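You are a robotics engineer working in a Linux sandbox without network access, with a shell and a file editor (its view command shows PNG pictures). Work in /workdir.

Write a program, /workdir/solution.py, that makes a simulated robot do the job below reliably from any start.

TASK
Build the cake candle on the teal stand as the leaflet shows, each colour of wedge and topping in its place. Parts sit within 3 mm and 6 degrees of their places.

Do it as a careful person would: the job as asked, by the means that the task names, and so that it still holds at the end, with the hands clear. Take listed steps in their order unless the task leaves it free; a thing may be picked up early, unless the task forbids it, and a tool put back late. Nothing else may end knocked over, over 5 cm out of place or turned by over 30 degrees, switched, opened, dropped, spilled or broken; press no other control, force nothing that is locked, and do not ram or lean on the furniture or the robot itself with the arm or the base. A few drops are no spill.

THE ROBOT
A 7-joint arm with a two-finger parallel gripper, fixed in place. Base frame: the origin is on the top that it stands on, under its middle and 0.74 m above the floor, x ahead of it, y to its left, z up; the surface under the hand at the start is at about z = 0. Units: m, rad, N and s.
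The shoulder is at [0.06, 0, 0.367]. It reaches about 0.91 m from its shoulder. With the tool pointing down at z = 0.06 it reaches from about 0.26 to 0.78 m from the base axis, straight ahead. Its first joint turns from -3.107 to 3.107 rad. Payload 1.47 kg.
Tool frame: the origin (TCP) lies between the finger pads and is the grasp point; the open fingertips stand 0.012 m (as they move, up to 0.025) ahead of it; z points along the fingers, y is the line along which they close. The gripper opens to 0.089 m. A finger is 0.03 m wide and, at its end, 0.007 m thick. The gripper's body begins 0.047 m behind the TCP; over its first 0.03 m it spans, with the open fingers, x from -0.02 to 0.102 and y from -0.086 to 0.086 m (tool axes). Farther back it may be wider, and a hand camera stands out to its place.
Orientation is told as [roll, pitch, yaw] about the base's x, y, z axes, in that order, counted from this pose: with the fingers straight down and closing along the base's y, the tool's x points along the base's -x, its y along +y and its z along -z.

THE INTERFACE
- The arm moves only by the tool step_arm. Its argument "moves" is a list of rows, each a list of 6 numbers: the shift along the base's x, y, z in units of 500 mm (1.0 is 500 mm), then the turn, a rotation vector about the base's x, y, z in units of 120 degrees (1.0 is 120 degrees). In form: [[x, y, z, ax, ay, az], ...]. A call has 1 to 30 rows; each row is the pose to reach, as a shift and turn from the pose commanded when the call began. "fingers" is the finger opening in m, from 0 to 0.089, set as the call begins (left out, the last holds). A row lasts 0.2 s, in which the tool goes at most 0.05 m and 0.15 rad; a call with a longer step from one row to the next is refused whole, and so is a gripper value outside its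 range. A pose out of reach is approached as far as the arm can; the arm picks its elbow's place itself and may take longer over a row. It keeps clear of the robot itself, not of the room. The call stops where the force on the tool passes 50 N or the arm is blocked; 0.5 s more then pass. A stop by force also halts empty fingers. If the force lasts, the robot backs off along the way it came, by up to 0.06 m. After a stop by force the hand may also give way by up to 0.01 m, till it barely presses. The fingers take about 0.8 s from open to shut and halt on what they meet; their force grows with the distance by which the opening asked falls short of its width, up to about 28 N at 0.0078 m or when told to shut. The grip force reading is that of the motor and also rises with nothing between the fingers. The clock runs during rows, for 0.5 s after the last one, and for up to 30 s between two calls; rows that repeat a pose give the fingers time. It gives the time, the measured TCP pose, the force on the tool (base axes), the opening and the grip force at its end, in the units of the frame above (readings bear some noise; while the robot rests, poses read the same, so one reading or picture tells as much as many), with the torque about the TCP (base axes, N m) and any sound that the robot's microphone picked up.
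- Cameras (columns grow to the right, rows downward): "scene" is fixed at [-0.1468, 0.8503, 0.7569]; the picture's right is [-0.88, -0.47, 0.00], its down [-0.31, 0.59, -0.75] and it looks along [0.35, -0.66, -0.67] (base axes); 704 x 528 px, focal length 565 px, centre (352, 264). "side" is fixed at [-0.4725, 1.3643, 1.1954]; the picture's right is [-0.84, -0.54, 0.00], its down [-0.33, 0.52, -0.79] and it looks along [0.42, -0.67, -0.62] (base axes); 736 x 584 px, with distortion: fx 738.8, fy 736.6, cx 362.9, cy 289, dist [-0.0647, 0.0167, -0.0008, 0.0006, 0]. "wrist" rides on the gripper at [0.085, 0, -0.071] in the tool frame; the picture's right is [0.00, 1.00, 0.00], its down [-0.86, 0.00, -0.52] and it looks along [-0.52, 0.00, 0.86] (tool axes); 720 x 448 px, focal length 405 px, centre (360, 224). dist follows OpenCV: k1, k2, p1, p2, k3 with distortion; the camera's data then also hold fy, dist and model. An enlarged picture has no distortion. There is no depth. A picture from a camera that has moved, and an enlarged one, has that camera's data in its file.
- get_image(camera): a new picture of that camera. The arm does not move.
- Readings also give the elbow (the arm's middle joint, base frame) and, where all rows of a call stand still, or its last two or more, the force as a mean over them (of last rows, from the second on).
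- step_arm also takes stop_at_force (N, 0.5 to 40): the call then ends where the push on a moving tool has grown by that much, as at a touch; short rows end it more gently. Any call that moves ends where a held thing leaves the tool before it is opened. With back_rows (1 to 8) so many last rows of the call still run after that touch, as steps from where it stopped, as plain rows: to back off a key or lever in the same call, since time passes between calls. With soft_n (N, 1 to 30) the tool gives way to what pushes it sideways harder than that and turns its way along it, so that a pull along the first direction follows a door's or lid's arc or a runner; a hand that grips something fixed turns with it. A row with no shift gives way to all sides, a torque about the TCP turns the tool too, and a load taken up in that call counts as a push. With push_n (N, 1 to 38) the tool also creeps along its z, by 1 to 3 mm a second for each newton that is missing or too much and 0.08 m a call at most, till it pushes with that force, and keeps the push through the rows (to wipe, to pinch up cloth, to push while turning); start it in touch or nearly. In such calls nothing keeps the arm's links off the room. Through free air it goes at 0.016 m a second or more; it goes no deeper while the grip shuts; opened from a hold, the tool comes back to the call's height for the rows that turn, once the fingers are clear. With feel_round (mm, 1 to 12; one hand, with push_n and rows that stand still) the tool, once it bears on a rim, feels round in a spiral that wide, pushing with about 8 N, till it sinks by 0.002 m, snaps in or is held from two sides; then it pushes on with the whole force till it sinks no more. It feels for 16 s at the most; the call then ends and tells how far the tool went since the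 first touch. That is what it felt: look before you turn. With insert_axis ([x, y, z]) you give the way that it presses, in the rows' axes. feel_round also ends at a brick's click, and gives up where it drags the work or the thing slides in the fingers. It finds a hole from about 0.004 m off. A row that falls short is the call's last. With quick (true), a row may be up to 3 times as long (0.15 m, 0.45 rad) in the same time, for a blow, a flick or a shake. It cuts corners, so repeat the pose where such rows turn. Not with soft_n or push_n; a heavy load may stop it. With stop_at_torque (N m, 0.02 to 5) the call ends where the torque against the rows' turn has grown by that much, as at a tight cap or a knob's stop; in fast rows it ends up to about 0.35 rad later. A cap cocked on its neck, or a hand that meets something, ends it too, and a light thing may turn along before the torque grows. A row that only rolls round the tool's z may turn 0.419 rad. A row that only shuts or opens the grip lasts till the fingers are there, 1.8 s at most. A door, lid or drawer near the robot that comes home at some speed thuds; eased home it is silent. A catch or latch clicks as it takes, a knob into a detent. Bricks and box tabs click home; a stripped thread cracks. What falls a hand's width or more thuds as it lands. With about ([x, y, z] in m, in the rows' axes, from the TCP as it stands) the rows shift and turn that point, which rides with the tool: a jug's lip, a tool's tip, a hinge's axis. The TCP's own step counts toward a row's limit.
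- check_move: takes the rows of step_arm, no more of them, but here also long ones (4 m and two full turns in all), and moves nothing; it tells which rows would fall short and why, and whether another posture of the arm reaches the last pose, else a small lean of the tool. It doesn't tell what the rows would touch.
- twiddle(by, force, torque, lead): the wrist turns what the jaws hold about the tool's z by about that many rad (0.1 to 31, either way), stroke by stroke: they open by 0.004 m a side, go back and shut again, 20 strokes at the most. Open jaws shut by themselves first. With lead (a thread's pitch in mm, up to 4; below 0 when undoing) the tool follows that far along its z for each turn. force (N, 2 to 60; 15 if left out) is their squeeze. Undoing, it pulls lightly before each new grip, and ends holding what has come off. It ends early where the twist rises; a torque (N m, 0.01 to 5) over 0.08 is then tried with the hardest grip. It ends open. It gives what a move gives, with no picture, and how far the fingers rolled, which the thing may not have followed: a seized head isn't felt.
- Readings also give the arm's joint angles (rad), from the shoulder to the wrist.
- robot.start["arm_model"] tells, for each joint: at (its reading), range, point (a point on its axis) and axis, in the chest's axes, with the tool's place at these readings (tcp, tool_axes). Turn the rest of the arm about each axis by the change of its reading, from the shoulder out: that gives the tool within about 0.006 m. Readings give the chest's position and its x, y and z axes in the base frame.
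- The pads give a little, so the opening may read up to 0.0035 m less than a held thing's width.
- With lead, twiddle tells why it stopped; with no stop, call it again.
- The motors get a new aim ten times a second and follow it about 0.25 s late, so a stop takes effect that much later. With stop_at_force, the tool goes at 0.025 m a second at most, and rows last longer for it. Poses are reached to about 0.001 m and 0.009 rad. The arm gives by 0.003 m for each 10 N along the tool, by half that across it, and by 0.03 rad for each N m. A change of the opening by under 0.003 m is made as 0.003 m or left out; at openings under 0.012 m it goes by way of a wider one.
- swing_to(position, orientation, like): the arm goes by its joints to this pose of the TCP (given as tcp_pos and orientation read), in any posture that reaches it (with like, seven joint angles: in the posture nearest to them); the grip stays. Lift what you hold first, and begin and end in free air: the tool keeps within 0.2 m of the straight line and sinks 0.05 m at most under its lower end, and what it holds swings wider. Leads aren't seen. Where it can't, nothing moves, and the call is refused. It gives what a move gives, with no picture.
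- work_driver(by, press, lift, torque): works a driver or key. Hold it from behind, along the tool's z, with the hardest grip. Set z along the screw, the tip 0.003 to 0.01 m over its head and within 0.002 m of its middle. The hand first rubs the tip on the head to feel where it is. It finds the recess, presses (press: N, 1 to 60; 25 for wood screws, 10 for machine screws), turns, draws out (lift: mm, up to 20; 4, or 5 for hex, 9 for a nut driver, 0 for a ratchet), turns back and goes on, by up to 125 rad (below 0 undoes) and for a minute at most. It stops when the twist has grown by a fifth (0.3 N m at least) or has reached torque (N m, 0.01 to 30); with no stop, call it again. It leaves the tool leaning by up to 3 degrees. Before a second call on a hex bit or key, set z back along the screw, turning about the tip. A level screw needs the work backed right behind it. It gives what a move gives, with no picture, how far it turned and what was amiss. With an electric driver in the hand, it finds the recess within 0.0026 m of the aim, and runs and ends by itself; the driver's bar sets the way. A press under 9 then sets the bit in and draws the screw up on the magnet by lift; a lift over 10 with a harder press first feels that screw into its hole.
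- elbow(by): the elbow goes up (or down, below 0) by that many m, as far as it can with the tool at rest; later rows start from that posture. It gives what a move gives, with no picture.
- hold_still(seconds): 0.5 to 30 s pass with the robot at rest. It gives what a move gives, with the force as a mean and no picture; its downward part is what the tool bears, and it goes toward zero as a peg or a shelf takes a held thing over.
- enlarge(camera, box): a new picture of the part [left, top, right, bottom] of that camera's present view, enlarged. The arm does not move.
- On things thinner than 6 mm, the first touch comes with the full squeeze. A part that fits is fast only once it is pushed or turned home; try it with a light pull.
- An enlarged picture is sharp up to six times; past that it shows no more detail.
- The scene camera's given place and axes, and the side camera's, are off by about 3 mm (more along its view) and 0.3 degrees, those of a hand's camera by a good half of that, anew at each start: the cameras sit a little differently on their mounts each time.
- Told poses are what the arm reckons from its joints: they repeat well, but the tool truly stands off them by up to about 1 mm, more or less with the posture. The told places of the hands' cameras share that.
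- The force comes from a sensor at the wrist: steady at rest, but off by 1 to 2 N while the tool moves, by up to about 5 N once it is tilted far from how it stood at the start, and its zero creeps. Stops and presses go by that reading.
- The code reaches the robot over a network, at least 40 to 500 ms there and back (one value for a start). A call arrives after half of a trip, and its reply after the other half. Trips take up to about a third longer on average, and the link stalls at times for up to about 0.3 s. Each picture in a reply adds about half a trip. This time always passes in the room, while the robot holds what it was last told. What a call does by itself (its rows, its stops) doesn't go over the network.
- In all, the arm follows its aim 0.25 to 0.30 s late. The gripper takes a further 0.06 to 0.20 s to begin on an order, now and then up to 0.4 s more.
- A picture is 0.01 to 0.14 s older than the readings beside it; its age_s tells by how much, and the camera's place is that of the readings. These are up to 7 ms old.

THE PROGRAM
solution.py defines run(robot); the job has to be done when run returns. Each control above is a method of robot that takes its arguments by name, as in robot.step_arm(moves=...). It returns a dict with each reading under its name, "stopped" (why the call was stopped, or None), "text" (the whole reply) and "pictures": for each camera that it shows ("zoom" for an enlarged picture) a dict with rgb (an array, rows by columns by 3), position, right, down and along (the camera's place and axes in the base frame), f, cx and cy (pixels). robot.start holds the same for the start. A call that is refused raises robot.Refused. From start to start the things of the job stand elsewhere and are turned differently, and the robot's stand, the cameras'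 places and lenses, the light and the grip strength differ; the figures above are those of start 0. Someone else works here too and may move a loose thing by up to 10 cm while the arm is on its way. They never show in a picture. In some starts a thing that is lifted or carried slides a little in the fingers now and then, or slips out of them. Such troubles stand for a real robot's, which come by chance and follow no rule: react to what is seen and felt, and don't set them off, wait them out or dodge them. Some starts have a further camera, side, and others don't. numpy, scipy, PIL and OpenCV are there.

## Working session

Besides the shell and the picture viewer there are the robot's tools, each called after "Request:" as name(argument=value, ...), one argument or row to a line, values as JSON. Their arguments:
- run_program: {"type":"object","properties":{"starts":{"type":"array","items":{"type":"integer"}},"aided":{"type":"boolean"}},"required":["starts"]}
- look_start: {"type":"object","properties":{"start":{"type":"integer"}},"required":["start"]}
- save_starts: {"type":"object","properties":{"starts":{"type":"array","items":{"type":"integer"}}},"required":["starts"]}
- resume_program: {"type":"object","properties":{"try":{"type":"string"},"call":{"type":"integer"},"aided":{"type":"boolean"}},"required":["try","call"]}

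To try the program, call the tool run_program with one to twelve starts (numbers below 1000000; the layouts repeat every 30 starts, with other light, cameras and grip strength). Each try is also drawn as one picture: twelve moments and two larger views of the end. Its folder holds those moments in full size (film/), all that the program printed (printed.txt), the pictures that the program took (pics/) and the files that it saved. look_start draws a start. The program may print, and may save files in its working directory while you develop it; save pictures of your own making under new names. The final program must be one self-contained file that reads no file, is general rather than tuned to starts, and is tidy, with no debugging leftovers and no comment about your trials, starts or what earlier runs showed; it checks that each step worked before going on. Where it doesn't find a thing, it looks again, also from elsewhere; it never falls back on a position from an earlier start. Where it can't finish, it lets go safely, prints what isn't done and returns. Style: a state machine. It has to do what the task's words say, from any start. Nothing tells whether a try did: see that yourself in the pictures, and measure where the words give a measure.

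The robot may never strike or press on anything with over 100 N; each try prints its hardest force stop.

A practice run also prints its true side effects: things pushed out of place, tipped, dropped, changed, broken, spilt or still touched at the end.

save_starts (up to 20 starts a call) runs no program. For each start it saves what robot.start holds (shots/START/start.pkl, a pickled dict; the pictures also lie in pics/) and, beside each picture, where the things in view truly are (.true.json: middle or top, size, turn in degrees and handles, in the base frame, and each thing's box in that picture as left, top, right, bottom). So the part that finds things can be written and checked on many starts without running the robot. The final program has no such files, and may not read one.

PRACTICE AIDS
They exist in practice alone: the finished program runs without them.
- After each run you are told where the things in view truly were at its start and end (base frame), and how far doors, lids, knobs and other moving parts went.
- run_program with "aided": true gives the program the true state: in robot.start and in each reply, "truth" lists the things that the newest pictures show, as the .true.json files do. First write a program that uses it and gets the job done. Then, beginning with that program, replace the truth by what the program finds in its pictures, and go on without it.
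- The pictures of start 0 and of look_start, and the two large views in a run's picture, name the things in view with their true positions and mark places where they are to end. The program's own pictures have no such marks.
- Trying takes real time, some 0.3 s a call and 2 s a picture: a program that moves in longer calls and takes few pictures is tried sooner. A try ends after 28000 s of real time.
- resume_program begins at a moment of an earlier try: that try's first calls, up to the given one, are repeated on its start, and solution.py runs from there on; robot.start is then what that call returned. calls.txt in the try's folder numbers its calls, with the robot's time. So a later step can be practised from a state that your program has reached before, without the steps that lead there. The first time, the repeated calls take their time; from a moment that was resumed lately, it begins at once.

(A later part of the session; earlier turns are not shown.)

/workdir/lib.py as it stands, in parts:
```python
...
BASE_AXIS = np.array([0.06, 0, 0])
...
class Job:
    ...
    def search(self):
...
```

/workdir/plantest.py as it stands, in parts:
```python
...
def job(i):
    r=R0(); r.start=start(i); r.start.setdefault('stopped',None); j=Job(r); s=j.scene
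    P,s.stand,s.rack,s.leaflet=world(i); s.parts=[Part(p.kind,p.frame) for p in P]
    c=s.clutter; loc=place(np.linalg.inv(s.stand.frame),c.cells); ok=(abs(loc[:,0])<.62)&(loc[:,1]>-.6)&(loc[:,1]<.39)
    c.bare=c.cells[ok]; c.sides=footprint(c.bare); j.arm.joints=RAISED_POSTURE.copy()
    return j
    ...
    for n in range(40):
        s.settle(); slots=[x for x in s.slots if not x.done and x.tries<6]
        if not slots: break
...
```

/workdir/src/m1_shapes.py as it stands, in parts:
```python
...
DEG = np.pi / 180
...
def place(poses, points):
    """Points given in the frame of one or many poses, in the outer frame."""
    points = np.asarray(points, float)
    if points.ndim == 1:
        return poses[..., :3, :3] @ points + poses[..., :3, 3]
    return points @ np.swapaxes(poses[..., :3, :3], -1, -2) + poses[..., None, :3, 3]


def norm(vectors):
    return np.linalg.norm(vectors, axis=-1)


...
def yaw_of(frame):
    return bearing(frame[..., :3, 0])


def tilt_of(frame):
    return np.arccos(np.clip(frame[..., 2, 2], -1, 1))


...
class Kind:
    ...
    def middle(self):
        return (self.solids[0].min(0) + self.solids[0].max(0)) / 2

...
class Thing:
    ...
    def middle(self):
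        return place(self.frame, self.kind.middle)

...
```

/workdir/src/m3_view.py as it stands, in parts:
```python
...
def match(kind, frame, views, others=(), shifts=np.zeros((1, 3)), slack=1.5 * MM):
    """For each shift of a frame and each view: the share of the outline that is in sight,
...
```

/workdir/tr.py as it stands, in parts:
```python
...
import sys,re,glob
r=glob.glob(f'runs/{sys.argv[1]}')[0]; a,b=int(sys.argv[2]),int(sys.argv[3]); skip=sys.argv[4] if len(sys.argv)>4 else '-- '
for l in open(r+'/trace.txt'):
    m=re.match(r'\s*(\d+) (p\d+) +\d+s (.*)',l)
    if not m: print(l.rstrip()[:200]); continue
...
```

```bash
cd /workdir && sed -i 's/slots=\[x for x in s.slots if not x.done and x.tries<6\]/slots=[x for x in s.slots if not x.done and x.tries<5 and s.base(x)]/' plantest.py && (timeout 570 python3 plantest.py 18 > tmp/p1.txt 2>&1 & timeout 570 python3 plantest.py 19 24 > tmp/p2.txt 2>&1; wait); cat tmp/p1.txt tmp/p2.txt; python3 - <<'E'
from plantest import *
for i in (16,18):
    j=job(i); s=j.scene; print(i,'stand',s.stand.middle.round(3),'yaw',yaw_of(s.stand.frame)/DEG)
    for p in s.parts: print('  ',p.kind.name,p.middle.round(3),place(np.linalg.inv(s.stand.frame),p.middle).round(3),'r%.3f'%norm((p.middle-BASE_AXIS)[:2]),round(tilt_of(p.frame)/DEG))
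E
```

```text
18 FAIL yello t0: None 2s
   yello t0: None 2s
   yello t0: None 2s
   yello t0: None 2s
   yello t0: None 2s
   blueb t82: None 5s
19 ALL yello t0: c8.0 pick32 place31 op16 way0 ->stand t0 d0 1s
   straw t122: c11.8 pick20 place34 op16 way0 ->rack t68 d0 1s
   straw t68: c5.5 pick0 place68 op16 way0 ->pink  t0 d0 2s
24 FAIL yello t0: c8.3 pick45 place45 op16 way0 ->stand t0 d0 1s
   straw t122: c3.9 pick32 place32 op16 way0 ->robot t122 d0 2s
   straw t122: c9.7 pick10 place44 op16 way0 ->rack t68 d0 1s
   straw t68: c5.5 pick0 place68 op16 way0 ->pink  t0 d0 2s
   cream t53: None 1s
   cream t0: None 8s
   blueb t0: c2.3 pick9 place9 op16 way0 ->yello t0 d0 3s
   cream t53: None 1s
   cream t0: None 7s
   cream t53: None 1s
   cream t0: None 7s
   cream t53: None 1s
   cream t0: None 7s
   cream t53: None 1s
   cream t0: None 7s
16 stand [0.27  0.38  0.031] yaw -89.99999999999999
   pink wedge [0.136 0.548 0.02 ] [-0.168 -0.134  0.02 ] r0.553 0
   strawberry [0.386 0.439 0.022] [-0.059  0.116  0.022] r0.547 0
   brown wedge [0.317 0.123 0.02 ] [0.257 0.047 0.02 ] r0.285 0
   cream swirl [0.252 0.078 0.021] [ 0.302 -0.018  0.021] r0.207 0
   yellow wedge [0.308 0.548 0.02 ] [-0.168  0.038  0.02 ] r0.602 0
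   blueberry [0.342 0.091 0.01 ] [0.289 0.072 0.01 ] r0.296 127
   pink wedge [0.104 0.293 0.02 ] [ 0.087 -0.166  0.02 ] r0.296 0
   strawberry [0.465 0.155 0.011] [0.225 0.195 0.011] r0.434 122
   brown wedge [0.117 0.424 0.02 ] [-0.044 -0.153  0.02 ] r0.428 0
   cream swirl [0.501 0.071 0.021] [0.309 0.231 0.021] r0.447 0
   yellow wedge [0.309 0.24  0.02 ] [0.14  0.039 0.02 ] r0.346 0
   blueberry [ 0.366 -0.061  0.018] [0.441 0.096 0.018] r0.312 0
   candle [0.24  0.692 0.034] [-0.312 -0.03   0.034] r0.715 0
   flower [ 0.224 -0.027  0.006] [ 0.407 -0.046  0.006] r0.166 0
18 stand [ 0.488 -0.177  0.031] yaw -45.00000000000001
   pink wedge [ 0.439 -0.333  0.02 ] [ 0.076 -0.145  0.02 ] r0.505 0
   strawberry [ 0.656 -0.397  0.022] [ 0.274 -0.037  0.022] r0.716 0
   brown wedge [ 0.354 -0.09   0.02 ] [-0.156 -0.033  0.02 ] r0.308 0
   cream swirl [0.43  0.064 0.021] [-0.211  0.129  0.021] r0.375 0
   yellow wedge [ 0.323 -0.337  0.02 ] [-0.004 -0.23   0.02 ] r0.427 0
   blueberry [ 0.57  -0.177  0.01 ] [0.058 0.058 0.01 ] r0.540 82
   pink wedge [ 0.697 -0.3    0.02 ] [0.235 0.061 0.02 ] r0.704 0
   strawberry [ 0.616 -0.344  0.022] [ 0.209 -0.028  0.022] r0.654 0
   brown wedge [0.257 0.048 0.02 ] [-0.323 -0.004  0.02 ] r0.203 0
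   cream swirl [ 0.526 -0.319  0.021] [ 0.127 -0.074  0.021] r0.565 0
   yellow wedge [ 0.87 -0.22  0.02] [0.3  0.24 0.02] r0.839 0
   blueberry [ 0.566 -0.27   0.018] [ 0.121 -0.011  0.018] r0.574 0
   candle [0.332 0.149 0.034] [-0.341  0.12   0.034] r0.310 0
   flower [ 0.375 -0.243  0.006] [-0.033 -0.127  0.006] r0.398 0
```

Request:
run_program(
  starts=[61,65,66,76,78,84],
  aided=true,
)

```text
start 61: the program ran to its end; ended at 2523 s after 1356 calls; force stops 0; side effects: none; picture: runs/011_start61/film.png
truly, at the start (base frame, m): pink wax cake wedge middle [0.302, 0.598, 0.024], turned -178.0 degrees; wax strawberry middle [0.446, 0.445, 0.018], turned -89.0 degrees; brown wax cake wedge middle [0.336, 0.173, 0.024], turned -170.0 degrees; wax cream swirl middle [0.055, 0.289, 0.017], turned 147.0 degrees; yellow wax cake wedge middle [0.406, 0.569, 0.024], turned -47.0 degrees; wax blueberry middle [0.465, 0.203, 0.013], turned -155.0 degrees; pink wax cake wedge middle [0.191, 0.108, 0.024], turned -172.0 degrees; wax strawberry middle [0.355, 0.271, 0.012], turned -89.0 degrees; brown wax cake wedge middle [0.078, 0.535, 0.024], turned 151.0 degrees; wax cream swirl middle [0.466, 0.153, 0.011], turned -70.0 degrees; yellow wax cake wedge middle [0.104, 0.371, 0.024], turned -51.0 degrees; wax blueberry middle [0.464, 0.071, 0.013], turned 147.0 degrees; cream centre candle middle [0.196, 0.799, 0.045], turned -2.0 degrees; purple wax flower middle [0.242, 0.267, 0.007], turned 20.0 degrees; teal cake stand middle [0.27, 0.43, 0.018], turned -90.0 degrees; topping rack middle [0.41, 0.23, 0.009], turned -90.0 degrees
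truly, at the end (base frame, m): pink wax cake wedge middle [0.317, 0.43, 0.054], turned 0.0 degrees; wax strawberry middle [0.218, 0.429, 0.079], turned -148.0 degrees; brown wax cake wedge middle [0.293, 0.469, 0.054], turned 60.0 degrees; wax cream swirl middle [0.435, -0.04, 0.012], turned 138.0 degrees; yellow wax cake wedge middle [0.247, 0.471, 0.054], turned 120.0 degrees; wax blueberry middle [0.245, 0.476, 0.074], turned -105.0 degrees; pink wax cake wedge middle [0.224, 0.429, 0.054], turned 180.0 degrees; wax strawberry middle [0.418, 0.254, 0.03], turned 27.0 degrees; brown wax cake wedge middle [0.246, 0.389, 0.054], turned -120.0 degrees; wax cream swirl middle [0.101, 0.526, 0.011], turned -100.0 degrees; yellow wax cake wedge middle [0.294, 0.389, 0.054], turned -60.0 degrees; wax blueberry middle [0.297, 0.384, 0.074], turned 104.0 degrees; cream centre candle middle [0.271, 0.429, 0.075], turned 72.0 degrees; purple wax flower middle [0.242, 0.267, 0.007], turned 20.0 degrees; teal cake stand middle [0.27, 0.43, 0.018], turned -90.0 degrees; topping rack middle [0.41, 0.23, 0.009], turned -90.0 degrees
There is no way to a place for the cream swirl - it is put straight down.
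There is no way to a place for the cream swirl - it is put straight down.
There is no way to a place for the cream swirl - it is put straight down.
Not done: a cream swirl of step 5 is not in its place.
Not done: a strawberry of step 5 is not in its place.
Not done: a cream swirl of step 5 is not in its place.
Not done: a flower of step 6 is not in its place.

start 65: the program ran to its end; ended at 942 s after 434 calls; force stops 0; side effects: none; picture: runs/011_start65/film.png
truly, at the start (base frame, m): pink wax cake wedge middle [0.454, 0.355, 0.024], turned 50.0 degrees; wax strawberry middle [0.322, -0.267, 0.012], turned 59.0 degrees; brown wax cake wedge middle [0.186, 0.072, 0.024], turned -63.0 degrees; wax cream swirl middle [0.48, -0.107, 0.011], turned -72.0 degrees; yellow wax cake wedge middle [0.745, 0.17, 0.024], turned 43.0 degrees; wax blueberry middle [0.218, -0.209, 0.013], turned 124.0 degrees; pink wax cake wedge middle [0.192, -0.143, 0.024], turned 58.0 degrees; wax strawberry middle [0.393, -0.267, 0.018], turned 114.0 degrees; brown wax cake wedge middle [0.574, 0.188, 0.024], turned -121.0 degrees; wax cream swirl middle [0.299, -0.119, 0.017], turned 131.0 degrees; yellow wax cake wedge middle [0.34, -0.064, 0.024], turned -128.0 degrees; wax blueberry middle [0.521, 0.01, 0.013], turned -99.0 degrees; cream centre candle middle [0.594, 0.32, 0.045], turned -173.0 degrees; purple wax flower middle [0.606, 0.073, 0.007], turned 33.0 degrees; leaflet middle [0.639, -0.101, 0.133], turned -135.0 degrees; topping rack middle [0.382, -0.127, 0.009], turned -135.0 degrees
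truly, at the end (base frame, m): pink wax cake wedge middle [0.392, 0.146, 0.054], turned 134.0 degrees; wax strawberry middle [0.388, 0.149, 0.079], turned 14.0 degrees; brown wax cake wedge middle [0.47, 0.124, 0.054], turned 15.0 degrees; wax cream swirl middle [0.372, 0.1, 0.078], turned 122.0 degrees; yellow wax cake wedge middle [0.412, 0.068, 0.054], turned -105.0 degrees; wax blueberry middle [0.439, 0.164, 0.074], turned -118.0 degrees; pink wax cake wedge middle [0.457, 0.079, 0.054], turned -45.0 degrees; wax strawberry middle [0.461, 0.074, 0.079], turned -34.0 degrees; brown wax cake wedge middle [0.378, 0.102, 0.054], turned -166.0 degrees; wax cream swirl middle [0.299, -0.119, 0.017], turned 131.0 degrees; yellow wax cake wedge middle [0.437, 0.159, 0.054], turned 74.0 degrees; wax blueberry middle [0.411, 0.063, 0.074], turned 98.0 degrees; cream centre candle middle [0.424, 0.113, 0.075], turned 127.0 degrees; purple wax flower middle [0.606, 0.073, 0.007], turned 33.0 degrees; teal cake stand middle [0.424, 0.113, 0.018], turned -135.0 degrees; leaflet middle [0.639, -0.102, 0.133], turned -135.0 degrees
There is no way to a place for the cream swirl - it is put straight down.
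Not done: a cream swirl of step 5 is not in its place.
Not done: a flower of step 6 is not in its place.

start 66: the program ran to its end; ended at 2294 s after 1001 calls; force stops 0; side effects: none; picture: runs/011_start66/film.png
truly, at the start (base frame, m): pink wax cake wedge middle [0.102, 0.776, 0.024], turned -30.0 degrees; wax strawberry middle [0.428, 0.192, 0.018], turned 166.0 degrees; brown wax cake wedge middle [0.152, 0.273, 0.024], turned 58.0 degrees; wax cream swirl middle [0.475, 0.178, 0.017], turned -111.0 degrees; yellow wax cake wedge middle [0.274, 0.592, 0.024], turned -86.0 degrees; wax blueberry middle [0.367, 0.051, 0.013], turned -148.0 degrees; pink wax cake wedge middle [0.084, 0.401, 0.024], turned 121.0 degrees; wax strawberry middle [0.235, 0.256, 0.018], turned -18.0 degrees; brown wax cake wedge middle [0.25, 0.689, 0.024], turned -34.0 degrees; wax cream swirl middle [0.405, 0.095, 0.017], turned 71.0 degrees; yellow wax cake wedge middle [0.342, 0.492, 0.024], turned 1.0 degrees; wax blueberry middle [0.271, 0.267, 0.009], turned -93.0 degrees; cream centre candle middle [0.154, 0.592, 0.045], turned -143.0 degrees; purple wax flower middle [0.296, 0.156, 0.007], turned 87.0 degrees; topping rack middle [0.353, 0.265, 0.009], turned -90.0 degrees; leaflet middle [0.525, 0.444, 0.133], turned -91.0 degrees
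truly, at the end (base frame, m): pink wax cake wedge middle [0.266, 0.43, 0.054], turned 0.0 degrees; wax strawberry middle [0.272, 0.429, 0.079], turned -14.0 degrees; brown wax cake wedge middle [0.198, 0.391, 0.054], turned -120.0 degrees; wax cream swirl middle [0.071, 0.572, 0.012], turned -17.0 degrees; yellow wax cake wedge middle [0.243, 0.39, 0.054], turned -60.0 degrees; wax blueberry middle [0.194, 0.476, 0.074], turned 18.0 degrees; pink wax cake wedge middle [0.174, 0.43, 0.054], turned -180.0 degrees; wax strawberry middle [0.169, 0.43, 0.079], turned 26.0 degrees; brown wax cake wedge middle [0.244, 0.471, 0.054], turned 60.0 degrees; wax cream swirl middle [0.005, 0.457, 0.012], turned -42.0 degrees; yellow wax cake wedge middle [0.196, 0.471, 0.054], turned 120.0 degrees; wax blueberry middle [0.246, 0.384, 0.074], turned 31.0 degrees; cream centre candle middle [0.22, 0.43, 0.075], turned -174.0 degrees; purple wax flower middle [0.296, 0.156, 0.007], turned 87.0 degrees; teal cake stand middle [0.22, 0.43, 0.018], turned -90.0 degrees; topping rack middle [0.352, 0.265, 0.009], turned -90.0 degrees
The yellow wedge slipped out of the fingers.
There is no way to a place for the cream swirl - it is put straight down.
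Not done: a cream swirl of step 5 is not in its place.
Not done: a cream swirl of step 5 is not in its place.
Not done: a flower of step 6 is not in its place.

start 76: the program ran to its end; ended at 1371 s after 667 calls; force stops 0; side effects: none; picture: runs/011_start76/film.png
truly, at the start (base frame, m): pink wax cake wedge middle [0.136, 0.548, 0.024], turned 21.0 degrees; wax strawberry middle [0.386, 0.439, 0.018], turned -128.0 degrees; brown wax cake wedge middle [0.317, 0.123, 0.024], turned -15.0 degrees; wax cream swirl middle [0.252, 0.078, 0.017], turned 75.0 degrees; yellow wax cake wedge middle [0.308, 0.548, 0.024], turned 79.0 degrees; pink wax cake wedge middle [0.104, 0.293, 0.024], turned -166.0 degrees; wax strawberry middle [0.465, 0.155, 0.012], turned 85.0 degrees; brown wax cake wedge middle [0.117, 0.424, 0.024], turned -27.0 degrees; wax cream swirl middle [0.501, 0.071, 0.017], turned 47.0 degrees; yellow wax cake wedge middle [0.309, 0.24, 0.024], turned -166.0 degrees; wax blueberry middle [0.366, -0.061, 0.013], turned 81.0 degrees; cream centre candle middle [0.24, 0.692, 0.045], turned -168.0 degrees; purple wax flower middle [0.224, -0.027, 0.007], turned 167.0 degrees; topping rack middle [0.41, 0.18, 0.009], turned -90.0 degrees; leaflet middle [0.574, 0.38, 0.133], turned -90.0 degrees
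truly, at the end (base frame, m): pink wax cake wedge middle [0.223, 0.381, 0.054], turned 180.0 degrees; wax strawberry middle [0.217, 0.382, 0.079], turned -39.0 degrees; brown wax cake wedge middle [0.247, 0.339, 0.054], turned -120.0 degrees; wax cream swirl middle [0.244, 0.335, 0.078], turned 151.0 degrees; yellow wax cake wedge middle [0.292, 0.34, 0.054], turned -60.0 degrees; wax blueberry middle [0.295, 0.335, 0.074], turned 7.0 degrees; pink wax cake wedge middle [0.317, 0.38, 0.054], turned 0.0 degrees; wax strawberry middle [0.095, 0.476, 0.012], turned 161.0 degrees; brown wax cake wedge middle [0.293, 0.421, 0.054], turned 60.0 degrees; wax cream swirl middle [0.296, 0.426, 0.078], turned -60.0 degrees; yellow wax cake wedge middle [0.247, 0.42, 0.054], turned 120.0 degrees; wax blueberry middle [0.245, 0.425, 0.074], turned 126.0 degrees; cream centre candle middle [0.27, 0.38, 0.075], turned -78.0 degrees; purple wax flower middle [0.224, -0.027, 0.007], turned 167.0 degrees; teal cake stand middle [0.27, 0.38, 0.018], turned -90.0 degrees; topping rack middle [0.41, 0.18, 0.009], turned -90.0 degrees
Not done: a strawberry of step 5 is not in its place.
Not done: a flower of step 6 is not in its place.

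start 78: the program ran to its end; ended at 323 s after 125 calls; force stops 0; side effects: none; picture: runs/011_start78/film.png
truly, at the start (base frame, m): pink wax cake wedge middle [0.439, -0.333, 0.024], turned -61.0 degrees; wax strawberry middle [0.656, -0.397, 0.018], turned -9.0 degrees; brown wax cake wedge middle [0.354, -0.09, 0.024], turned -76.0 degrees; wax cream swirl middle [0.43, 0.064, 0.017], turned -12.0 degrees; yellow wax cake wedge middle [0.323, -0.337, 0.024], turned 36.0 degrees; wax blueberry middle [0.57, -0.177, 0.009], turned -51.0 degrees; pink wax cake wedge middle [0.697, -0.3, 0.024], turned -144.0 degrees; wax strawberry middle [0.616, -0.344, 0.018], turned -143.0 degrees; brown wax cake wedge middle [0.257, 0.048, 0.024], turned 116.0 degrees; wax cream swirl middle [0.526, -0.319, 0.017], turned -138.0 degrees; yellow wax cake wedge middle [0.87, -0.22, 0.024], turned 88.0 degrees; wax blueberry middle [0.566, -0.27, 0.013], turned -3.0 degrees; cream centre candle middle [0.332, 0.149, 0.045], turned -139.0 degrees; purple wax flower middle [0.375, -0.243, 0.007], turned -163.0 degrees; teal cake stand middle [0.488, -0.177, 0.018], turned -45.0 degrees; leaflet middle [0.718, 0.025, 0.133], turned -48.0 degrees
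truly, at the end (base frame, m): pink wax cake wedge middle [0.455, -0.209, 0.054], turned -135.0 degrees; wax strawberry middle [0.656, -0.397, 0.018], turned -9.0 degrees; brown wax cake wedge middle [0.476, -0.132, 0.054], turned 105.0 degrees; wax cream swirl middle [0.43, 0.064, 0.017], turned -12.0 degrees; yellow wax cake wedge middle [0.534, -0.188, 0.054], turned -15.0 degrees; wax blueberry middle [0.57, -0.177, 0.009], turned -51.0 degrees; pink wax cake wedge middle [0.521, -0.143, 0.054], turned 45.0 degrees; wax strawberry middle [0.616, -0.344, 0.018], turned -143.0 degrees; brown wax cake wedge middle [0.5, -0.221, 0.054], turned -75.0 degrees; wax cream swirl middle [0.526, -0.319, 0.017], turned -138.0 degrees; yellow wax cake wedge middle [0.87, -0.22, 0.024], turned 88.0 degrees; wax blueberry middle [0.566, -0.27, 0.013], turned -3.0 degrees; cream centre candle middle [0.332, 0.149, 0.045], turned -139.0 degrees; purple wax flower middle [0.375, -0.243, 0.007], turned -163.0 degrees; teal cake stand middle [0.488, -0.177, 0.018], turned -45.0 degrees; leaflet middle [0.718, 0.025, 0.133], turned -48.0 degrees
Not done: a strawberry of step 5 is not in its place.
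Not done: a cream swirl of step 5 is not in its place.
Not done: a blueberry of step 5 is not in its place.
Not done: a strawberry of step 5 is not in its place.
Not done: a cream swirl of step 5 is not in its place.
Not done: a yellow wedge of step 3 is not in its place.
Not done: a blueberry of step 5 is not in its place.
Not done: a candle of step 4 is not in its place.
Not done: a flower of step 6 is not in its place.

start 84: the program ran to its end; ended at 871 s after 387 calls; force stops 0; side effects: none; picture: runs/011_start84/film.png
truly, at the start (base frame, m): pink wax cake wedge middle [0.786, 0.186, 0.024], turned 20.0 degrees; wax strawberry middle [0.419, -0.09, 0.018], turned -94.0 degrees; brown wax cake wedge middle [0.357, 0.206, 0.024], turned -55.0 degrees; wax cream swirl middle [0.303, -0.24, 0.012], turned 171.0 degrees; yellow wax cake wedge middle [0.633, 0.32, 0.024], turned -138.0 degrees; wax blueberry middle [0.279, -0.051, 0.013], turned 38.0 degrees; pink wax cake wedge middle [0.313, 0.016, 0.024], turned -36.0 degrees; wax strawberry middle [0.455, -0.052, 0.012], turned 167.0 degrees; brown wax cake wedge middle [0.637, 0.062, 0.024], turned 87.0 degrees; wax cream swirl middle [0.51, -0.282, 0.017], turned -149.0 degrees; yellow wax cake wedge middle [0.209, -0.15, 0.024], turned -174.0 degrees; wax blueberry middle [0.443, -0.282, 0.013], turned -32.0 degrees; cream centre candle middle [0.595, 0.226, 0.045], turned -81.0 degrees; purple wax flower middle [0.361, -0.057, 0.007], turned -72.0 degrees; leaflet middle [0.69, -0.114, 0.133], turned -137.0 degrees; topping rack middle [0.422, -0.167, 0.009], turned -135.0 degrees
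truly, at the end (base frame, m): pink wax cake wedge middle [0.427, 0.109, 0.054], turned 135.0 degrees; wax strawberry middle [0.498, 0.04, 0.079], turned 146.0 degrees; brown wax cake wedge middle [0.414, 0.065, 0.054], turned -165.0 degrees; wax cream swirl middle [0.303, -0.24, 0.012], turned 171.0 degrees; yellow wax cake wedge middle [0.471, 0.121, 0.054], turned 75.0 degrees; wax blueberry middle [0.446, 0.027, 0.074], turned -83.0 degrees; pink wax cake wedge middle [0.493, 0.044, 0.054], turned -45.0 degrees; wax strawberry middle [0.423, 0.113, 0.079], turned 63.0 degrees; brown wax cake wedge middle [0.505, 0.09, 0.054], turned 15.0 degrees; wax cream swirl middle [0.409, 0.063, 0.078], turned -156.0 degrees; yellow wax cake wedge middle [0.447, 0.032, 0.054], turned -105.0 degrees; wax blueberry middle [0.472, 0.127, 0.074], turned 134.0 degrees; cream centre candle middle [0.459, 0.077, 0.075], turned -22.0 degrees; purple wax flower middle [0.361, -0.057, 0.007], turned -72.0 degrees; teal cake stand middle [0.459, 0.078, 0.018], turned -135.0 degrees; topping rack middle [0.422, -0.167, 0.009], turned -135.0 degrees
Not done: a cream swirl of step 5 is not in its place.
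Not done: a flower of step 6 is not in its place.
```

```bash
cd /workdir; python3 score.py 011; grep -n "cream" runs/011_start65/trace.txt | sed 's/, /,/g' | cut -c1-260 | head -70
```

```text
011_start61 L1 BAD swirl 212.0mm 93deg; strawberry 105.0mm 0deg; swirl 212.6mm 93deg; flower 192.2mm 10deg (worst 1.8mm 0deg) | align7 inspe43 searc0 appro57 grip45 carry95 relea45 stop1 ref7  2522s 384s
011_start65 L5 BAD swirl 106.6mm 0deg; flower 210.5mm 12deg (worst 2.1mm 1deg) | align1 inspe12 searc0 appro17 grip17 carry25 relea17 stop0 ref4  940s 139s
011_start66 L6 BAD swirl 212.6mm 53deg; swirl 210.7mm 53deg; flower 300.8mm 3deg (worst 2.3mm 0deg) | align1 inspe25 searc1 appro40 grip32 carry81 relea31 stop2 ref4  2291s 322s
011_start76 L16 BAD strawberry 106.0mm 0deg; flower 421.2mm 17deg (worst 2.0mm 0deg) | align1 inspe26 searc0 appro33 grip32 carry32 relea32 stop0 ref0  1369s 155s
011_start78 L18 BAD strawberry 218.8mm 0deg; swirl 112.1mm 0deg; blueberry 73.2mm 82deg; strawberry 231.8mm 0deg; swirl 204.2mm 0deg; yellow wax 94.3mm 180deg; blueberry 148.8mm 82deg; centre candle 362.6mm 0deg; flower 163.5mm 2deg (worst 1.4mm 0deg) | align1 inspe1 searc0 appro5 grip5 carry5 relea5 stop0 ref1  321s 79s
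011_start84 L24 BAD swirl 105.2mm 0deg; flower 193.5mm 3deg (worst 2.9mm 0deg) | align1 inspe14 searc0 appro22 grip16 carry16 relea16 stop0 ref0  869s 176s
19:  22 p9      30s found <cream swirl [297,-120,12] t53 y23 ERR [-2.0,-0.9,-5.0] t0>
20:  22 p9      30s found <cream swirl [478,-106,12] t53 y136 ERR [-1.7,0.8,1.0] t128>
44:  42 p13     35s gone <cream swirl [297,-120,12] t53 y23 ERR [-2.0,-0.9,-5.0] t0>
45:  42 p13     36s found <cream swirl [303,-69,51] t49 y88 ERR [3.9,49.8,34.5] t0>
133: 125 p28     55s gone <cream swirl [303,-69,51] t49 y88 ERR [3.9,49.8,34.5] t0>
144: 132 p29     58s found <cream swirl [289,-132,12] t53 y1 ERR [-9.6,-12.6,-5.0] t0>
149: 135 p30     61s gone <cream swirl [289,-132,12] t53 y1 ERR [-9.6,-12.6,-5.0] t0>
155: 143 p31     63s found <cream swirl [1004,324,12] t53 y-112 ERR [523.7,431.3,1.0] t128>
232: 228 p44     84s plan <cream swirl [478,-106,12] t53 y136 ERR [-1.7,0.8,1.0] t128> 3 <cost6.2 w23 op39 way0 place41 goal [373,99,62] t2 drop0.0> None
234: 233 p45     85s relocate 4 0.65 <cream swirl [479,-107,12] t53 y134 ERR [-1.0,-0.1,1.0] t128>
240: 249 p46     86s held 0.27 <cream swirl [372,99,124] t2 y-45 ERR [-0.8,1.3,1.5] t177> [-1.04,0.27,-0.85] 0.61
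249: 256 p47     90s relocate 1 0.83 <cream swirl [374,98,81] t25 y-120 ERR [-0.1,-2.4,0.5] t177>
250: 256 p47     90s misfit False [3.45,25.38] <cream swirl [374,98,81] t25 y-120 ERR [-0.1,-2.4,0.5] t177>
252: 256 p47     90s misfit False [3.45,25.38] <cream swirl [374,98,81] t25 y-120 ERR [-0.1,-2.4,0.5] t177>
255: 259 p48     92s relocate 2 0.76 <cream swirl [373,98,88] t0 y0 ERR [-0.8,-2.2,7.0] t177>
257: 259 p48     94s plan <cream swirl [373,98,88] t0 y-165 ERR [-0.8,-2.2,7.0] t177> 3 <cost2.3 w23 op39 way0 place2 goal [372,98,63] t2 drop0.0> None
260: 262 p49     96s relocate 3 0.79 <cream swirl [375,98,87] t0 y3 ERR [0.6,-2.4,5.5] t177>
265: 269 p50     96s held 0.35 <cream swirl [373,98,122] t2 y-150 ERR [1.0,-0.9,5.2] t172> [0.15,0.83,0.27] 1.55
271: 275 p51     97s held 0.39 <cream swirl [373,98,123] t2 y-150 ERR [1.2,-1.7,4.3] t171> [0.16,0.73,0.24] 1.33
277: 281 p52     97s held 0.40 <cream swirl [373,99,124] t2 y-151 ERR [1.0,-0.7,4.5] t170> [0.12,0.25,0.16] 0.36
283: 287 p53     98s held 0.38 <cream swirl [374,100,124] t3 y-152 ERR [3.3,-1.8,5.5] t169> [1.2,-0.31,-1.2] 0.45
289: 293 p54     99s held 0.39 <cream swirl [373,101,124] t2 y-151 ERR [2.9,-1.4,6.5] t170> [-0.14,0.03,-0.22] 0.33
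295: 298 p55    101s held 0.39 <cream swirl [373,100,124] t2 y-152 ERR [3.1,-1.1,5.6] t170> [-0.05,0.14,-0.01] 0.44
301: 303 p56    102s held 0.37 <cream swirl [371,100,122] t3 y-152 ERR [1.2,-1.8,5.4] t169> [-1.22,-0.63,1.06] 0.84
309: 310 p57    103s held 0.41 <cream swirl [420,310,61] t1 y-152 ERR [1.3,-1.0,5.3] t172> [-0.02,0.45,-0.13] 0.68
315: 316 p58    103s relocate 1 0.84 <cream swirl [422,304,11] t128 y112 ERR [-0.8,-0.6,-0.1] t128>
318: 319 p59    104s relocate 2 0.71 <cream swirl [424,305,11] t128 y112 ERR [0.6,-0.4,-0.1] t128>
320: 319 p59    105s plan <cream swirl [424,305,11] t128 y112 ERR [0.6,-0.4,-0.1] t128> 3 None <cost10.0 w23 op39 way0 place65 goal [486,315,2] t53 drop0.0>
322: 322 p60    105s relocate 3 0.85 <cream swirl [423,305,11] t128 y113 ERR [-0.3,-0.2,-0.1] t128>
328: 336 p61    106s held 0.37 <cream swirl [490,303,59] t53 y-65 ERR [-0.6,-0.2,2.3] t53> [2.29,1.19,-0.77] 2.53
334: 341 p62    106s relocate 1 0.85 <cream swirl [490,302,12] t53 y-68 ERR [-1.2,-1.0,0.0] t53>
344: 345 p62    107s plan <cream swirl [1004,324,12] t53 y-112 ERR [512.7,21.3,0.0] t53> 3 None None
410: 409 p73    125s relocate 2 0.68 <cream swirl [490,302,12] t53 y-68 ERR [-0.9,-1.1,0.0] t53>
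412: 409 p73    127s plan <cream swirl [490,302,12] t53 y-68 ERR [-0.9,-1.1,0.0] t53> 3 <cost5.9 w23 op39 way0 place41 goal [373,100,62] t2 drop0.0> None
414: 412 p74    128s relocate 2 0.73 <cream swirl [490,302,12] t53 y-68 ERR [-1.1,-0.7,0.0] t53>
419: 420 p75    128s held 0.28 <cream swirl [372,100,124] t3 y58 ERR [-0.6,-0.3,0.2] t4> [-0.06,0.86,-0.27] 1.71
428: 427 p76    132s relocate 1 0.93 <cream swirl [371,97,82] t132 y-44 ERR [-1.4,-2.5,4.0] t0>
432: 430 p77    135s relocate 2 0.80 <cream swirl [372,98,80] t0 y-3 ERR [0.2,-1.5,2.1] t0>
434: 430 p77    135s misfit True [0.29,2.17] <cream swirl [372,98,80] t0 y-166 ERR [0.2,-1.5,2.1] t0>
435: 430 p77    135s plan <cream swirl [1004,324,12] t53 y-112 ERR [631.7,224.3,-66.0] t0> 9 None None
437: 430 p77    136s plan <cream swirl [1004,324,12] t53 y-112 ERR [631.7,224.3,-66.0] t0> 9 None None
439: 430 p77    136s plan <cream swirl [1004,324,12] t53 y-112 ERR [631.7,224.3,-66.0] t0> 9 None None
441: 430 p77    136s plan <cream swirl [1004,324,12] t53 y-112 ERR [631.7,224.3,-66.0] t0> 9 None None
443: 430 p77    136s plan <cream swirl [1004,324,12] t53 y-112 ERR [631.7,224.3,-66.0] t0> 9 None None
445: 430 p77    137s plan <cream swirl [1004,324,12] t53 y-112 ERR [631.7,224.3,-66.0] t0> 9 None None
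447: 430 p77    137s plan <cream swirl [1004,324,12] t53 y-112 ERR [631.7,224.3,-66.0] t0> 9 None None
449: 430 p77    137s plan <cream swirl [1004,324,12] t53 y-112 ERR [631.7,224.3,-66.0] t0> 9 None None
451: 430 p77    137s plan <cream swirl [1004,324,12] t53 y-112 ERR [631.7,224.3,-66.0] t0> 9 None None
453: 430 p77    138s plan <cream swirl [1004,324,12] t53 y-112 ERR [631.7,224.3,-66.0] t0> 9 None None
455: 430 p77    138s plan <cream swirl [1004,324,12] t53 y-112 ERR [631.7,224.3,-66.0] t0> 9 None None
457: 430 p77    138s plan <cream swirl [1004,324,12] t53 y-112 ERR [631.7,224.3,-66.0] t0> 9 None None
459: 430 p77    139s plan <cream swirl [1004,324,12] t53 y-112 ERR [631.7,224.3,-66.0] t0> 9 None None
461: 430 p77    139s plan <cream swirl [1004,324,12] t53 y-112 ERR [631.7,224.3,-66.0] t0> 9 None None
```

```bash
cd /workdir && cat > st.py <<'E'
"""st.py RUN regex [a b]: compact trace grep"""
import sys,re,glob
r=glob.glob(f'runs/{sys.argv[1]}')[0]; a,b=(int(sys.argv[3]),int(sys.argv[4])) if len(sys.argv)>3 else (0,1e9); last=None
for l in open(r+'/trace.txt'):
    m=re.match(r'\s*(\d+) (p\d+) +\d+s (.*)',l)
    if not m: print(l.rstrip()[:200]); continue
    s=m[3].replace(', ',',').replace('cream swirl','sw').replace('strawberry','str').replace('blueberry','blu').replace(' wedge','').replace(' drop0.0','').replace(' way0','')
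    if a<=int(m[1])<=b and re.search(sys.argv[2],s) and s!=last: print(m[1],s[:190]); last=s
E
python3 st.py '011_start76' 'plan <(str|blu|sw)|TOUCH|divert|REFUS|STOPP' | head -32; echo; python3 st.py '011_start84' 'plan <(str|blu|sw)|TOUCH|divert|REFUS|STOPP' | head -24
```

```text
209 plan <str [464,155,13] t122 y-4 ERR [-1.5,0.3,1.0] t122> 1 None <cost1.1 w23 op39 place0 goal [88,497,22] t122>
230 plan <str [96,481,13] t122 y-65 ERR [1.3,-0.8,1.0] t122> 1 None <cost0.5 w23 op39 place0 goal [98,499,22] t122>
246 plan <blu [343,91,10] t82 y-44 ERR [-23.4,152.1,-3.4] t0> 5 <cost6.7 w20 op36 place81 goal [295,335,61] t1> None
252 plan <blu [342,89,13] t127 y-37 ERR [0.5,-0.7,0.8] t127> 5 None <cost11.1 w20 op36 place25 goal [19,365,8] t82>
273 plan <blu [31,370,10] t82 y22 ERR [-1.1,0.1,0.6] t82> 5 <cost6.8 w20 op36 place81 goal [295,335,61] t1> None
298 plan <str [98,483,13] t122 y-95 ERR [0.9,-0.5,1.0] t122> 1 None <cost0.4 w23 op39 place0 goal [76,473,22] t122>
314 plan <str [386,441,18] t0 y-0 ERR [-0.4,1.7,-0.5] t0> 1 <cost0.9 w23 op39 place0 goal [216,381,61] t0> None
336 plan <sw [253,77,16] t0 y-1 ERR [1.5,-0.6,-0.5] t0> 3 <cost5.0 w23 op39 place20 goal [244,334,62] t2> None
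353 plan <sw [503,71,16] t0 y0 ERR [1.7,-0.2,-0.5] t0> 9 <cost2.2 w23 op39 place2 goal [295,426,61] t2> None
378 plan <blu [365,-61,14] t0 y0 ERR [-1.0,-0.3,0.7] t0> 11 <cost1.0 w20 op36 place1 goal [244,425,62] t1> None
400 plan <str [81,457,13] t122 y-67 ERR [-1.5,0.3,1.0] t122> 7 None <cost0.4 w23 op39 place0 goal [111,469,22] t122>
419 plan <str [98,481,13] t122 y145 ERR [-0.5,0.7,1.0] t122> 7 None <cost0.5 w23 op39 place0 goal [113,488,22] t122>
438 plan <str [96,481,13] t122 y-157 ERR [-1.8,0.4,1.0] t122> 7 None <cost0.5 w23 op39 place0 goal [89,497,22] t122>
457 plan <str [97,481,13] t122 y-69 ERR [1.4,-0.9,1.0] t122> 7 None <cost0.5 w23 op39 place0 goal [113,487,22] t122>
476 plan <str [96,482,13] t122 y-158 ERR [-2.0,-0.4,1.0] t122> 7 None <cost0.5 w23 op39 place0 goal [114,477,22] t122>
495 plan <str [97,479,13] t122 y172 ERR [-2.2,0.3,1.0] t122> 7 None <cost0.5 w23 op39 place0 goal [114,477,22] t122>
514 plan <str [102,478,13] t122 y167 ERR [0.9,-0.5,1.0] t122> 7 None <cost0.5 w23 op39 place0 goal [110,467,22] t122>
533 plan <str [101,478,13] t122 y136 ERR [0.3,-0.1,1.0] t122> 7 None <cost0.4 w23 op39 place0 goal [83,493,22] t122>
552 plan <str [91,484,13] t122 y-39 ERR [-1.8,1.2,1.0] t122> 7 None <cost0.4 w23 op39 place0 goal [78,483,22] t122>
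571 plan <str [94,481,13] t122 y-13 ERR [0.1,0.9,1.0] t122> 7 None <cost0.4 w23 op39 place0 goal [82,493,22] t122>
590 plan <str [96,482,13] t122 y-43 ERR [1.9,0.2,1.0] t122> 7 None <cost0.4 w23 op39 place0 goal [83,466,22] t122>
609 plan <str [94,479,13] t122 y48 ERR [-0.7,1.0,1.0] t122> 7 None <cost0.5 w23 op39 place0 goal [102,462,22] t122>
628 plan <str [98,473,13] t122 y105 ERR [0.3,-1.5,1.0] t122> 7 None <cost0.5 w23 op39 place0 goal [101,462,22] t122>
647 plan <str [98,474,13] t122 y101 ERR [0.1,-1.0,1.0] t122> 7 None <cost0.5 w23 op39 place0 goal [90,462,22] t122>

223 plan <str [453,-54,13] t122 y138 ERR [-2.5,-2.5,1.0] t122> 1 None <cost10.2 w23 op39 place64 goal [522,-72,22] t68>
247 plan <str [505,-82,30] t73 y-150 ERR [-1.3,-0.2,0.7] t88> 1 <cost5.8 w23 op39 place72 goal [422,112,60] t1> None
251 plan <str [506,-83,30] t87 y-150 ERR [0.4,-1.1,1.4] t88> 1 <cost7.0 w23 op39 place87 goal [422,112,60] t1> None
283 plan <sw [302,-241,12] t53 y107 ERR [-0.9,-1.1,0.0] t53> 3 None None
283 plan <sw [508,-282,16] t0 y-23 ERR [-1.8,-0.1,-0.5] t0> 3 <cost5.3 w23 op39 place19 goal [408,60,63] t3 drop2.0> None
304 plan <sw [410,61,81] t25 y-168 ERR [1.0,-1.7,3.3] t0> 3 <cost5.7 w23 op39 place2 goal [407,60,62] t3> None
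307 plan <sw [408,61,81] t25 y-165 ERR [-1.3,-2.2,2.9] t0> 3 <cost7.5 w23 op39 place5 goal [406,62,63] t3 drop2.0> None
310 plan <sw [409,60,81] t25 y-164 ERR [0.2,-2.8,2.8] t0> 3 <cost4.7 w23 op39 place4 goal [406,62,61] t3> None
313 plan <sw [410,61,81] t25 y28 ERR [1.3,-1.8,2.7] t0> 3 <cost4.8 w23 op39 place4 goal [407,61,61] t3> None
316 plan <blu [277,-51,14] t0 y0 ERR [-1.7,0.3,0.7] t0> 5 <cost2.6 w20 op36 way10 place8 goal [446,23,61] t2> None
333 plan <str [416,-93,18] t0 y0 ERR [-2.8,-3.1,-0.5] t0> 7 <cost0.8 w23 op39 place0 goal [496,39,61] t0> None
353 plan <blu [439,-286,14] t0 y-1 ERR [-3.9,-4.2,0.7] t0> 11 <cost1.0 w20 op36 place1 goal [473,127,59] t1> None
380 plan <sw [303,-237,16] t0 y-22 ERR [-0.2,3.1,4.5] t53> 9 <cost4.0 w23 op39 place1 goal [510,88,62] t1> None
383 plan <sw [301,-241,12] t53 y108 ERR [-1.6,-0.7,0.0] t53> 9 None None
```

```bash
cd /workdir && python3 st.py '011_start66' 'plan <(str|blu|sw)|TOUCH|REFUS|STOPP|SLIP' | head -36; echo; python3 st.py '011_start61' 'plan <(str|blu|sw)|TOUCH|REFUS|STOPP|rack 0' | head -40
```

```text
86 REFUSED swing_to it found no way there; nothing moved
126 STOPPED swing_to the held thing left the tool; the commanded pose is now the measured one
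126 SLIP <yellow [341,491,24] t0 y1 ERR [-0.6,-0.9,-0.5] t0 dy-0.3>
166 plan <blu [272,267,10] t82 y-3 ERR [0.9,0.5,0.6] t82> 5 <cost6.7 w20 op36 place71 goal [246,385,61] t1> None
175 REFUSED swing_to it found no way there; nothing moved
189 plan <str [235,257,18] t0 y-0 ERR [0.2,0.7,-0.5] t0> 1 <cost0.9 w23 op39 place1 goal [168,431,62] t1> None
213 plan <sw [405,95,16] t0 y0 ERR [-0.3,0.1,-0.5] t0> 3 <cost2.2 w23 op39 place1 goal [194,385,62] t1> None
234 plan <sw [195,388,81] t25 y-123 ERR [1.4,2.1,3.3] t0> 3 <cost5.1 w23 op39 place5 goal [194,385,61] t1> None
296 plan <sw [0,461,11] t128 y-160 ERR [-0.0,0.5,-0.1] t128> 3 None <cost9.2 w23 op39 place65 goal [56,567,2] t53>
306 REFUSED swing_to it found no way there; nothing moved
310 STOPPED step_arm stopped in row 11: the arm was blocked (arm near the robot's body); the commanded pose is now the measured one
322 plan <sw [475,179,17] t0 y1 ERR [-0.5,0.7,-0.5] t0> 3 <cost2.1 w23 op39 place1 goal [195,386,62] t1> None
345 plan <sw [195,388,81] t25 y90 ERR [0.4,1.7,3.2] t0> 3 <cost4.9 w23 op39 place4 goal [194,385,61] t1> None
406 plan <sw [17,362,11] t128 y-116 ERR [-0.0,-0.3,-0.1] t128> 3 None <cost9.7 w23 op39 place60 goal [360,279,22] t68>
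424 plan <str [428,193,18] t0 y0 ERR [0.0,0.9,-0.5] t0> 7 <cost0.9 w23 op39 place1 goal [272,430,62] t1> None
444 plan <blu [366,51,14] t0 y-0 ERR [-0.6,0.3,0.7] t0> 11 <cost1.1 w20 op36 place1 goal [194,476,61] t1> None
466 plan <sw [55,525,11] t128 y133 ERR [-0.1,1.7,-0.1] t128> 3 None <cost0.5 w23 op39 place0 goal [40,388,21] t128>
485 plan <sw [28,386,11] t128 y-161 ERR [0.4,0.6,-0.1] t128> 3 None <cost11.1 w23 op39 place50 goal [367,189,22] t68>
514 plan <sw [-44,364,12] t53 y-130 ERR [-0.6,-0.2,0.0] t53> 3 <cost7.4 w23 op39 place63 goal [195,387,64] t1 drop2.0> None
536 plan <sw [196,388,81] t25 y63 ERR [1.6,1.7,3.2] t0> 3 <cost4.9 w23 op39 place4 goal [195,385,61] t1> None
539 plan <sw [195,387,81] t25 y-118 ERR [1.4,1.3,3.1] t0> 3 <cost4.8 w23 op39 place4 goal [194,386,61] t1> None
601 plan <sw [352,291,29] t65 y122 ERR [0.0,0.7,0.4] t66> 3 <cost7.3 w23 op39 place64 goal [195,386,64] t1 drop2.0> None
640 plan <sw [195,388,82] t25 y60 ERR [1.1,1.7,3.6] t0> 3 <cost5.2 w23 op39 place6 goal [194,386,62] t1> None
643 plan <sw [195,388,81] t25 y116 ERR [0.7,1.6,3.0] t0> 3 <cost6.9 w23 op30 place5 goal [194,386,61] t1> None
705 plan <sw [61,526,11] t128 y-90 ERR [0.1,-0.3,-0.1] t128> 9 None <cost11.3 w23 op39 place50 goal [345,204,22] t68>
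727 plan <sw [354,188,29] t125 y-93 ERR [0.8,-0.3,-0.0] t80> 9 None <cost11.7 w23 op39 place57 goal [353,256,22] t68>
730 plan <sw [354,187,30] t47 y-58 ERR [1.5,-0.5,1.3] t80> 9 <cost5.9 w23 op39 place35 goal [247,477,61] t1> None
790 plan <sw [24,362,16] t0 y-2 ERR [-1.8,3.1,5.5] t128> 9 <cost2.2 w23 op39 place1 goal [245,476,61] t1> None
829 plan <sw [244,473,82] t53 y39 ERR [0.2,1.1,1.4] t128> 9 <cost6.6 w23 op39 place52 goal [247,477,64] t1 drop2.0> None
853 plan <sw [247,478,81] t129 y65 ERR [-0.1,1.7,-0.2] t175> 9 None <cost9.9 w23 op39 place66 goal [14,466,2] t53>
856 plan <sw [246,477,81] t26 y-156 ERR [-0.9,1.2,0.4] t175> 9 <cost4.7 w23 op39 place5 goal [246,477,61] t1> None
859 plan <sw [247,475,82] t17 y61 ERR [-0.4,-0.8,0.9] t175> 9 <cost3.9 w23 op39 place4 goal [247,477,61] t1> None
862 plan <sw [248,477,83] t52 y66 ERR [0.6,0.7,2.0] t175> 9 <cost6.3 w23 op39 place43 goal [247,478,62] t1> None
883 plan <sw [248,477,81] t123 y67 ERR [0.6,1.3,1.0] t118> 9 None <cost9.3 w23 op39 place60 goal [13,466,2] t53>
900 plan <sw [62,574,16] t0 y-1 ERR [0.2,0.6,5.5] t128> 9 <cost5.2 w23 op39 place21 goal [247,476,63] t1 drop2.0> None
964 plan <sw [71,577,16] t0 y-89 ERR [0.4,0.7,5.5] t128> 9 <cost4.1 w23 op39 place9 goal [247,478,63] t1 drop2.0> None

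186 REFUSED swing_to it found no way there; nothing moved
203 plan <str [354,272,13] t122 y-179 ERR [-1.0,0.6,1.0] t122> 1 None <cost9.4 w23 op39 place44 goal [409,97,22] t68>
214 rack 0.42 <rack [410,241,9] t0 y-90 ERR [-0.2,10.7,0.2] t0 dy-0.1>
223 plan <str [410,129,31] t127 y91 ERR [-0.3,0.0,1.4] t122> 1 None <cost10.1 w23 op39 place49 goal [402,251,22] t68>
233 rack 0.47 <rack [409,240,9] t0 y-90 ERR [-0.6,9.8,-0.1] t0 dy-0.2>
244 plan <str [414,275,31] t124 y60 ERR [-0.6,-0.2,0.7] t122> 1 None <cost9.6 w23 op39 place46 goal [395,307,21] t68>
255 rack 0.36 <rack [409,240,9] t0 y-90 ERR [-0.8,9.6,-0.0] t0 dy-0.1>
261 plan <sw [465,153,12] t53 y136 ERR [-1.4,-0.1,1.0] t128> 3 <cost8.2 w23 op39 place10 goal [243,384,63] t2 drop2.0> None
266 plan <sw [465,151,11] t128 y-91 ERR [-0.7,-1.9,-0.1] t128> 3 None <cost11.2 w23 op39 place65 goal [103,564,2] t53>
270 plan <sw [466,152,12] t53 y-150 ERR [-0.0,-0.8,1.0] t128> 3 <cost7.2 w23 op39 place6 goal [243,384,63] t2 drop2.0> None
285 plan <str [444,444,18] t0 y-1 ERR [-1.8,-0.6,-0.5] t0> 1 <cost0.9 w23 op39 place1 goal [216,429,61] t1> None
310 plan <sw [53,288,16] t0 y-114 ERR [-1.9,-0.9,-0.5] t0> 3 <cost2.2 w23 op39 place2 goal [244,384,61] t2> None
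331 plan <sw [244,387,81] t25 y-123 ERR [-1.2,1.1,2.9] t0> 3 <cost6.8 w23 op39 place5 goal [243,384,63] t2 drop2.0> None
392 plan <sw [52,395,16] t0 y-160 ERR [-3.2,-0.3,5.5] t93> 3 <cost2.2 w23 op39 place2 goal [244,385,62] t2> None
450 plan <blu [463,71,14] t0 y-0 ERR [-0.8,0.4,0.7] t0> 5 <cost1.0 w20 op36 place0 goal [296,384,62] t0> None
469 plan <blu [464,203,14] t0 y-0 ERR [-0.6,-0.2,0.7] t0> 11 <cost1.0 w20 op36 place2 goal [243,477,61] t2> None
487 plan <sw [465,153,12] t53 y178 ERR [-0.8,-0.5,1.0] t128> 3 <cost6.2 w23 op39 place42 goal [244,385,61] t2> None
492 plan <sw [466,154,12] t53 y137 ERR [0.1,1.1,1.0] t128> 3 <cost7.4 w23 op30 place41 goal [244,385,61] t2> None
513 plan <sw [245,384,87] t0 y135 ERR [-0.5,-0.5,5.7] t179> 3 <cost2.2 w23 op39 place2 goal [245,384,61] t2> None
570 plan <str [419,320,31] t128 y37 ERR [-0.5,-0.3,1.4] t122> 7 None <cost10.1 w23 op39 place50 goal [396,355,21] t68>
583 rack 0.22 <rack [409,240,9] t0 y-90 ERR [-1.0,9.6,0.0] t0 dy-0.1>
602 plan <str [430,-37,13] t122 y35 ERR [-0.5,0.6,1.0] t122> 7 None <cost9.8 w23 op39 place44 goal [395,355,22] t68>
612 rack 0.13 <rack [409,240,9] t0 y-90 ERR [-0.9,9.6,-0.0] t0 dy-0.1>
630 plan <str [428,-39,13] t122 y36 ERR [-0.7,0.2,1.0] t122> 7 None <cost9.9 w23 op39 place44 goal [396,355,22] t68>
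640 rack 0.17 <rack [409,240,9] t0 y-90 ERR [-1.0,9.6,-0.0] t0 dy-0.1>
655 plan <sw [70,398,17] t0 y165 ERR [1.0,1.5,5.5] t128> 3 <cost2.2 w23 op39 place2 goal [243,386,61] t2> None
661 plan <sw [69,397,12] t53 y4 ERR [0.0,0.9,1.0] t128> 3 <cost6.3 w23 op39 place42 goal [243,386,61] t2> None
702 plan <sw [245,386,87] t0 y-166 ERR [-1.0,-0.5,5.7] t170> 3 <cost2.3 w23 op39 place2 goal [243,386,61] t2> None
770 plan <str [429,-38,13] t122 y37 ERR [-0.9,0.3,1.0] t122> 7 None <cost9.7 w23 op39 place44 goal [396,355,22] t68>
780 rack 0.18 <rack [409,240,9] t0 y-90 ERR [-0.9,9.6,-0.0] t0 dy-0.0>
797 plan <str [429,-38,13] t122 y38 ERR [-1.2,0.8,1.0] t122> 7 None <cost9.7 w23 op39 place44 goal [396,354,22] t68>
807 rack 0.19 <rack [409,240,9] t0 y-90 ERR [-1.0,9.6,-0.0] t0 dy-0.0>
825 plan <str [428,-39,13] t122 y39 ERR [-0.4,0.4,1.0] t122> 7 None <cost9.8 w23 op39 place44 goal [396,354,22] t68>
835 rack 0.20 <rack [409,240,9] t0 y-90 ERR [-0.9,9.6,-0.0] t0 dy-0.0>
850 plan <sw [80,403,17] t0 y-165 ERR [0.5,1.7,5.5] t128> 3 <cost2.5 w23 op39 place2 goal [242,383,61] t2> None
859 plan <sw [78,401,11] t128 y-141 ERR [-0.5,-0.1,-0.1] t128> 3 None <cost9.9 w23 op39 place65 goal [62,409,2] t53>
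869 REFUSED swing_to it found no way there; nothing moved
885 plan <sw [66,400,12] t53 y-60 ERR [0.5,1.2,0.0] t53> 9 <cost6.1 w23 op39 place44 goal [296,473,61] t1> None
894 REFUSED swing_to it found no way there; nothing moved
911 plan <sw [296,473,82] t25 y59 ERR [-0.4,-2.7,3.5] t0> 9 <cost7.0 w23 op39 place6 goal [296,476,64] t1 drop2.0> None
```

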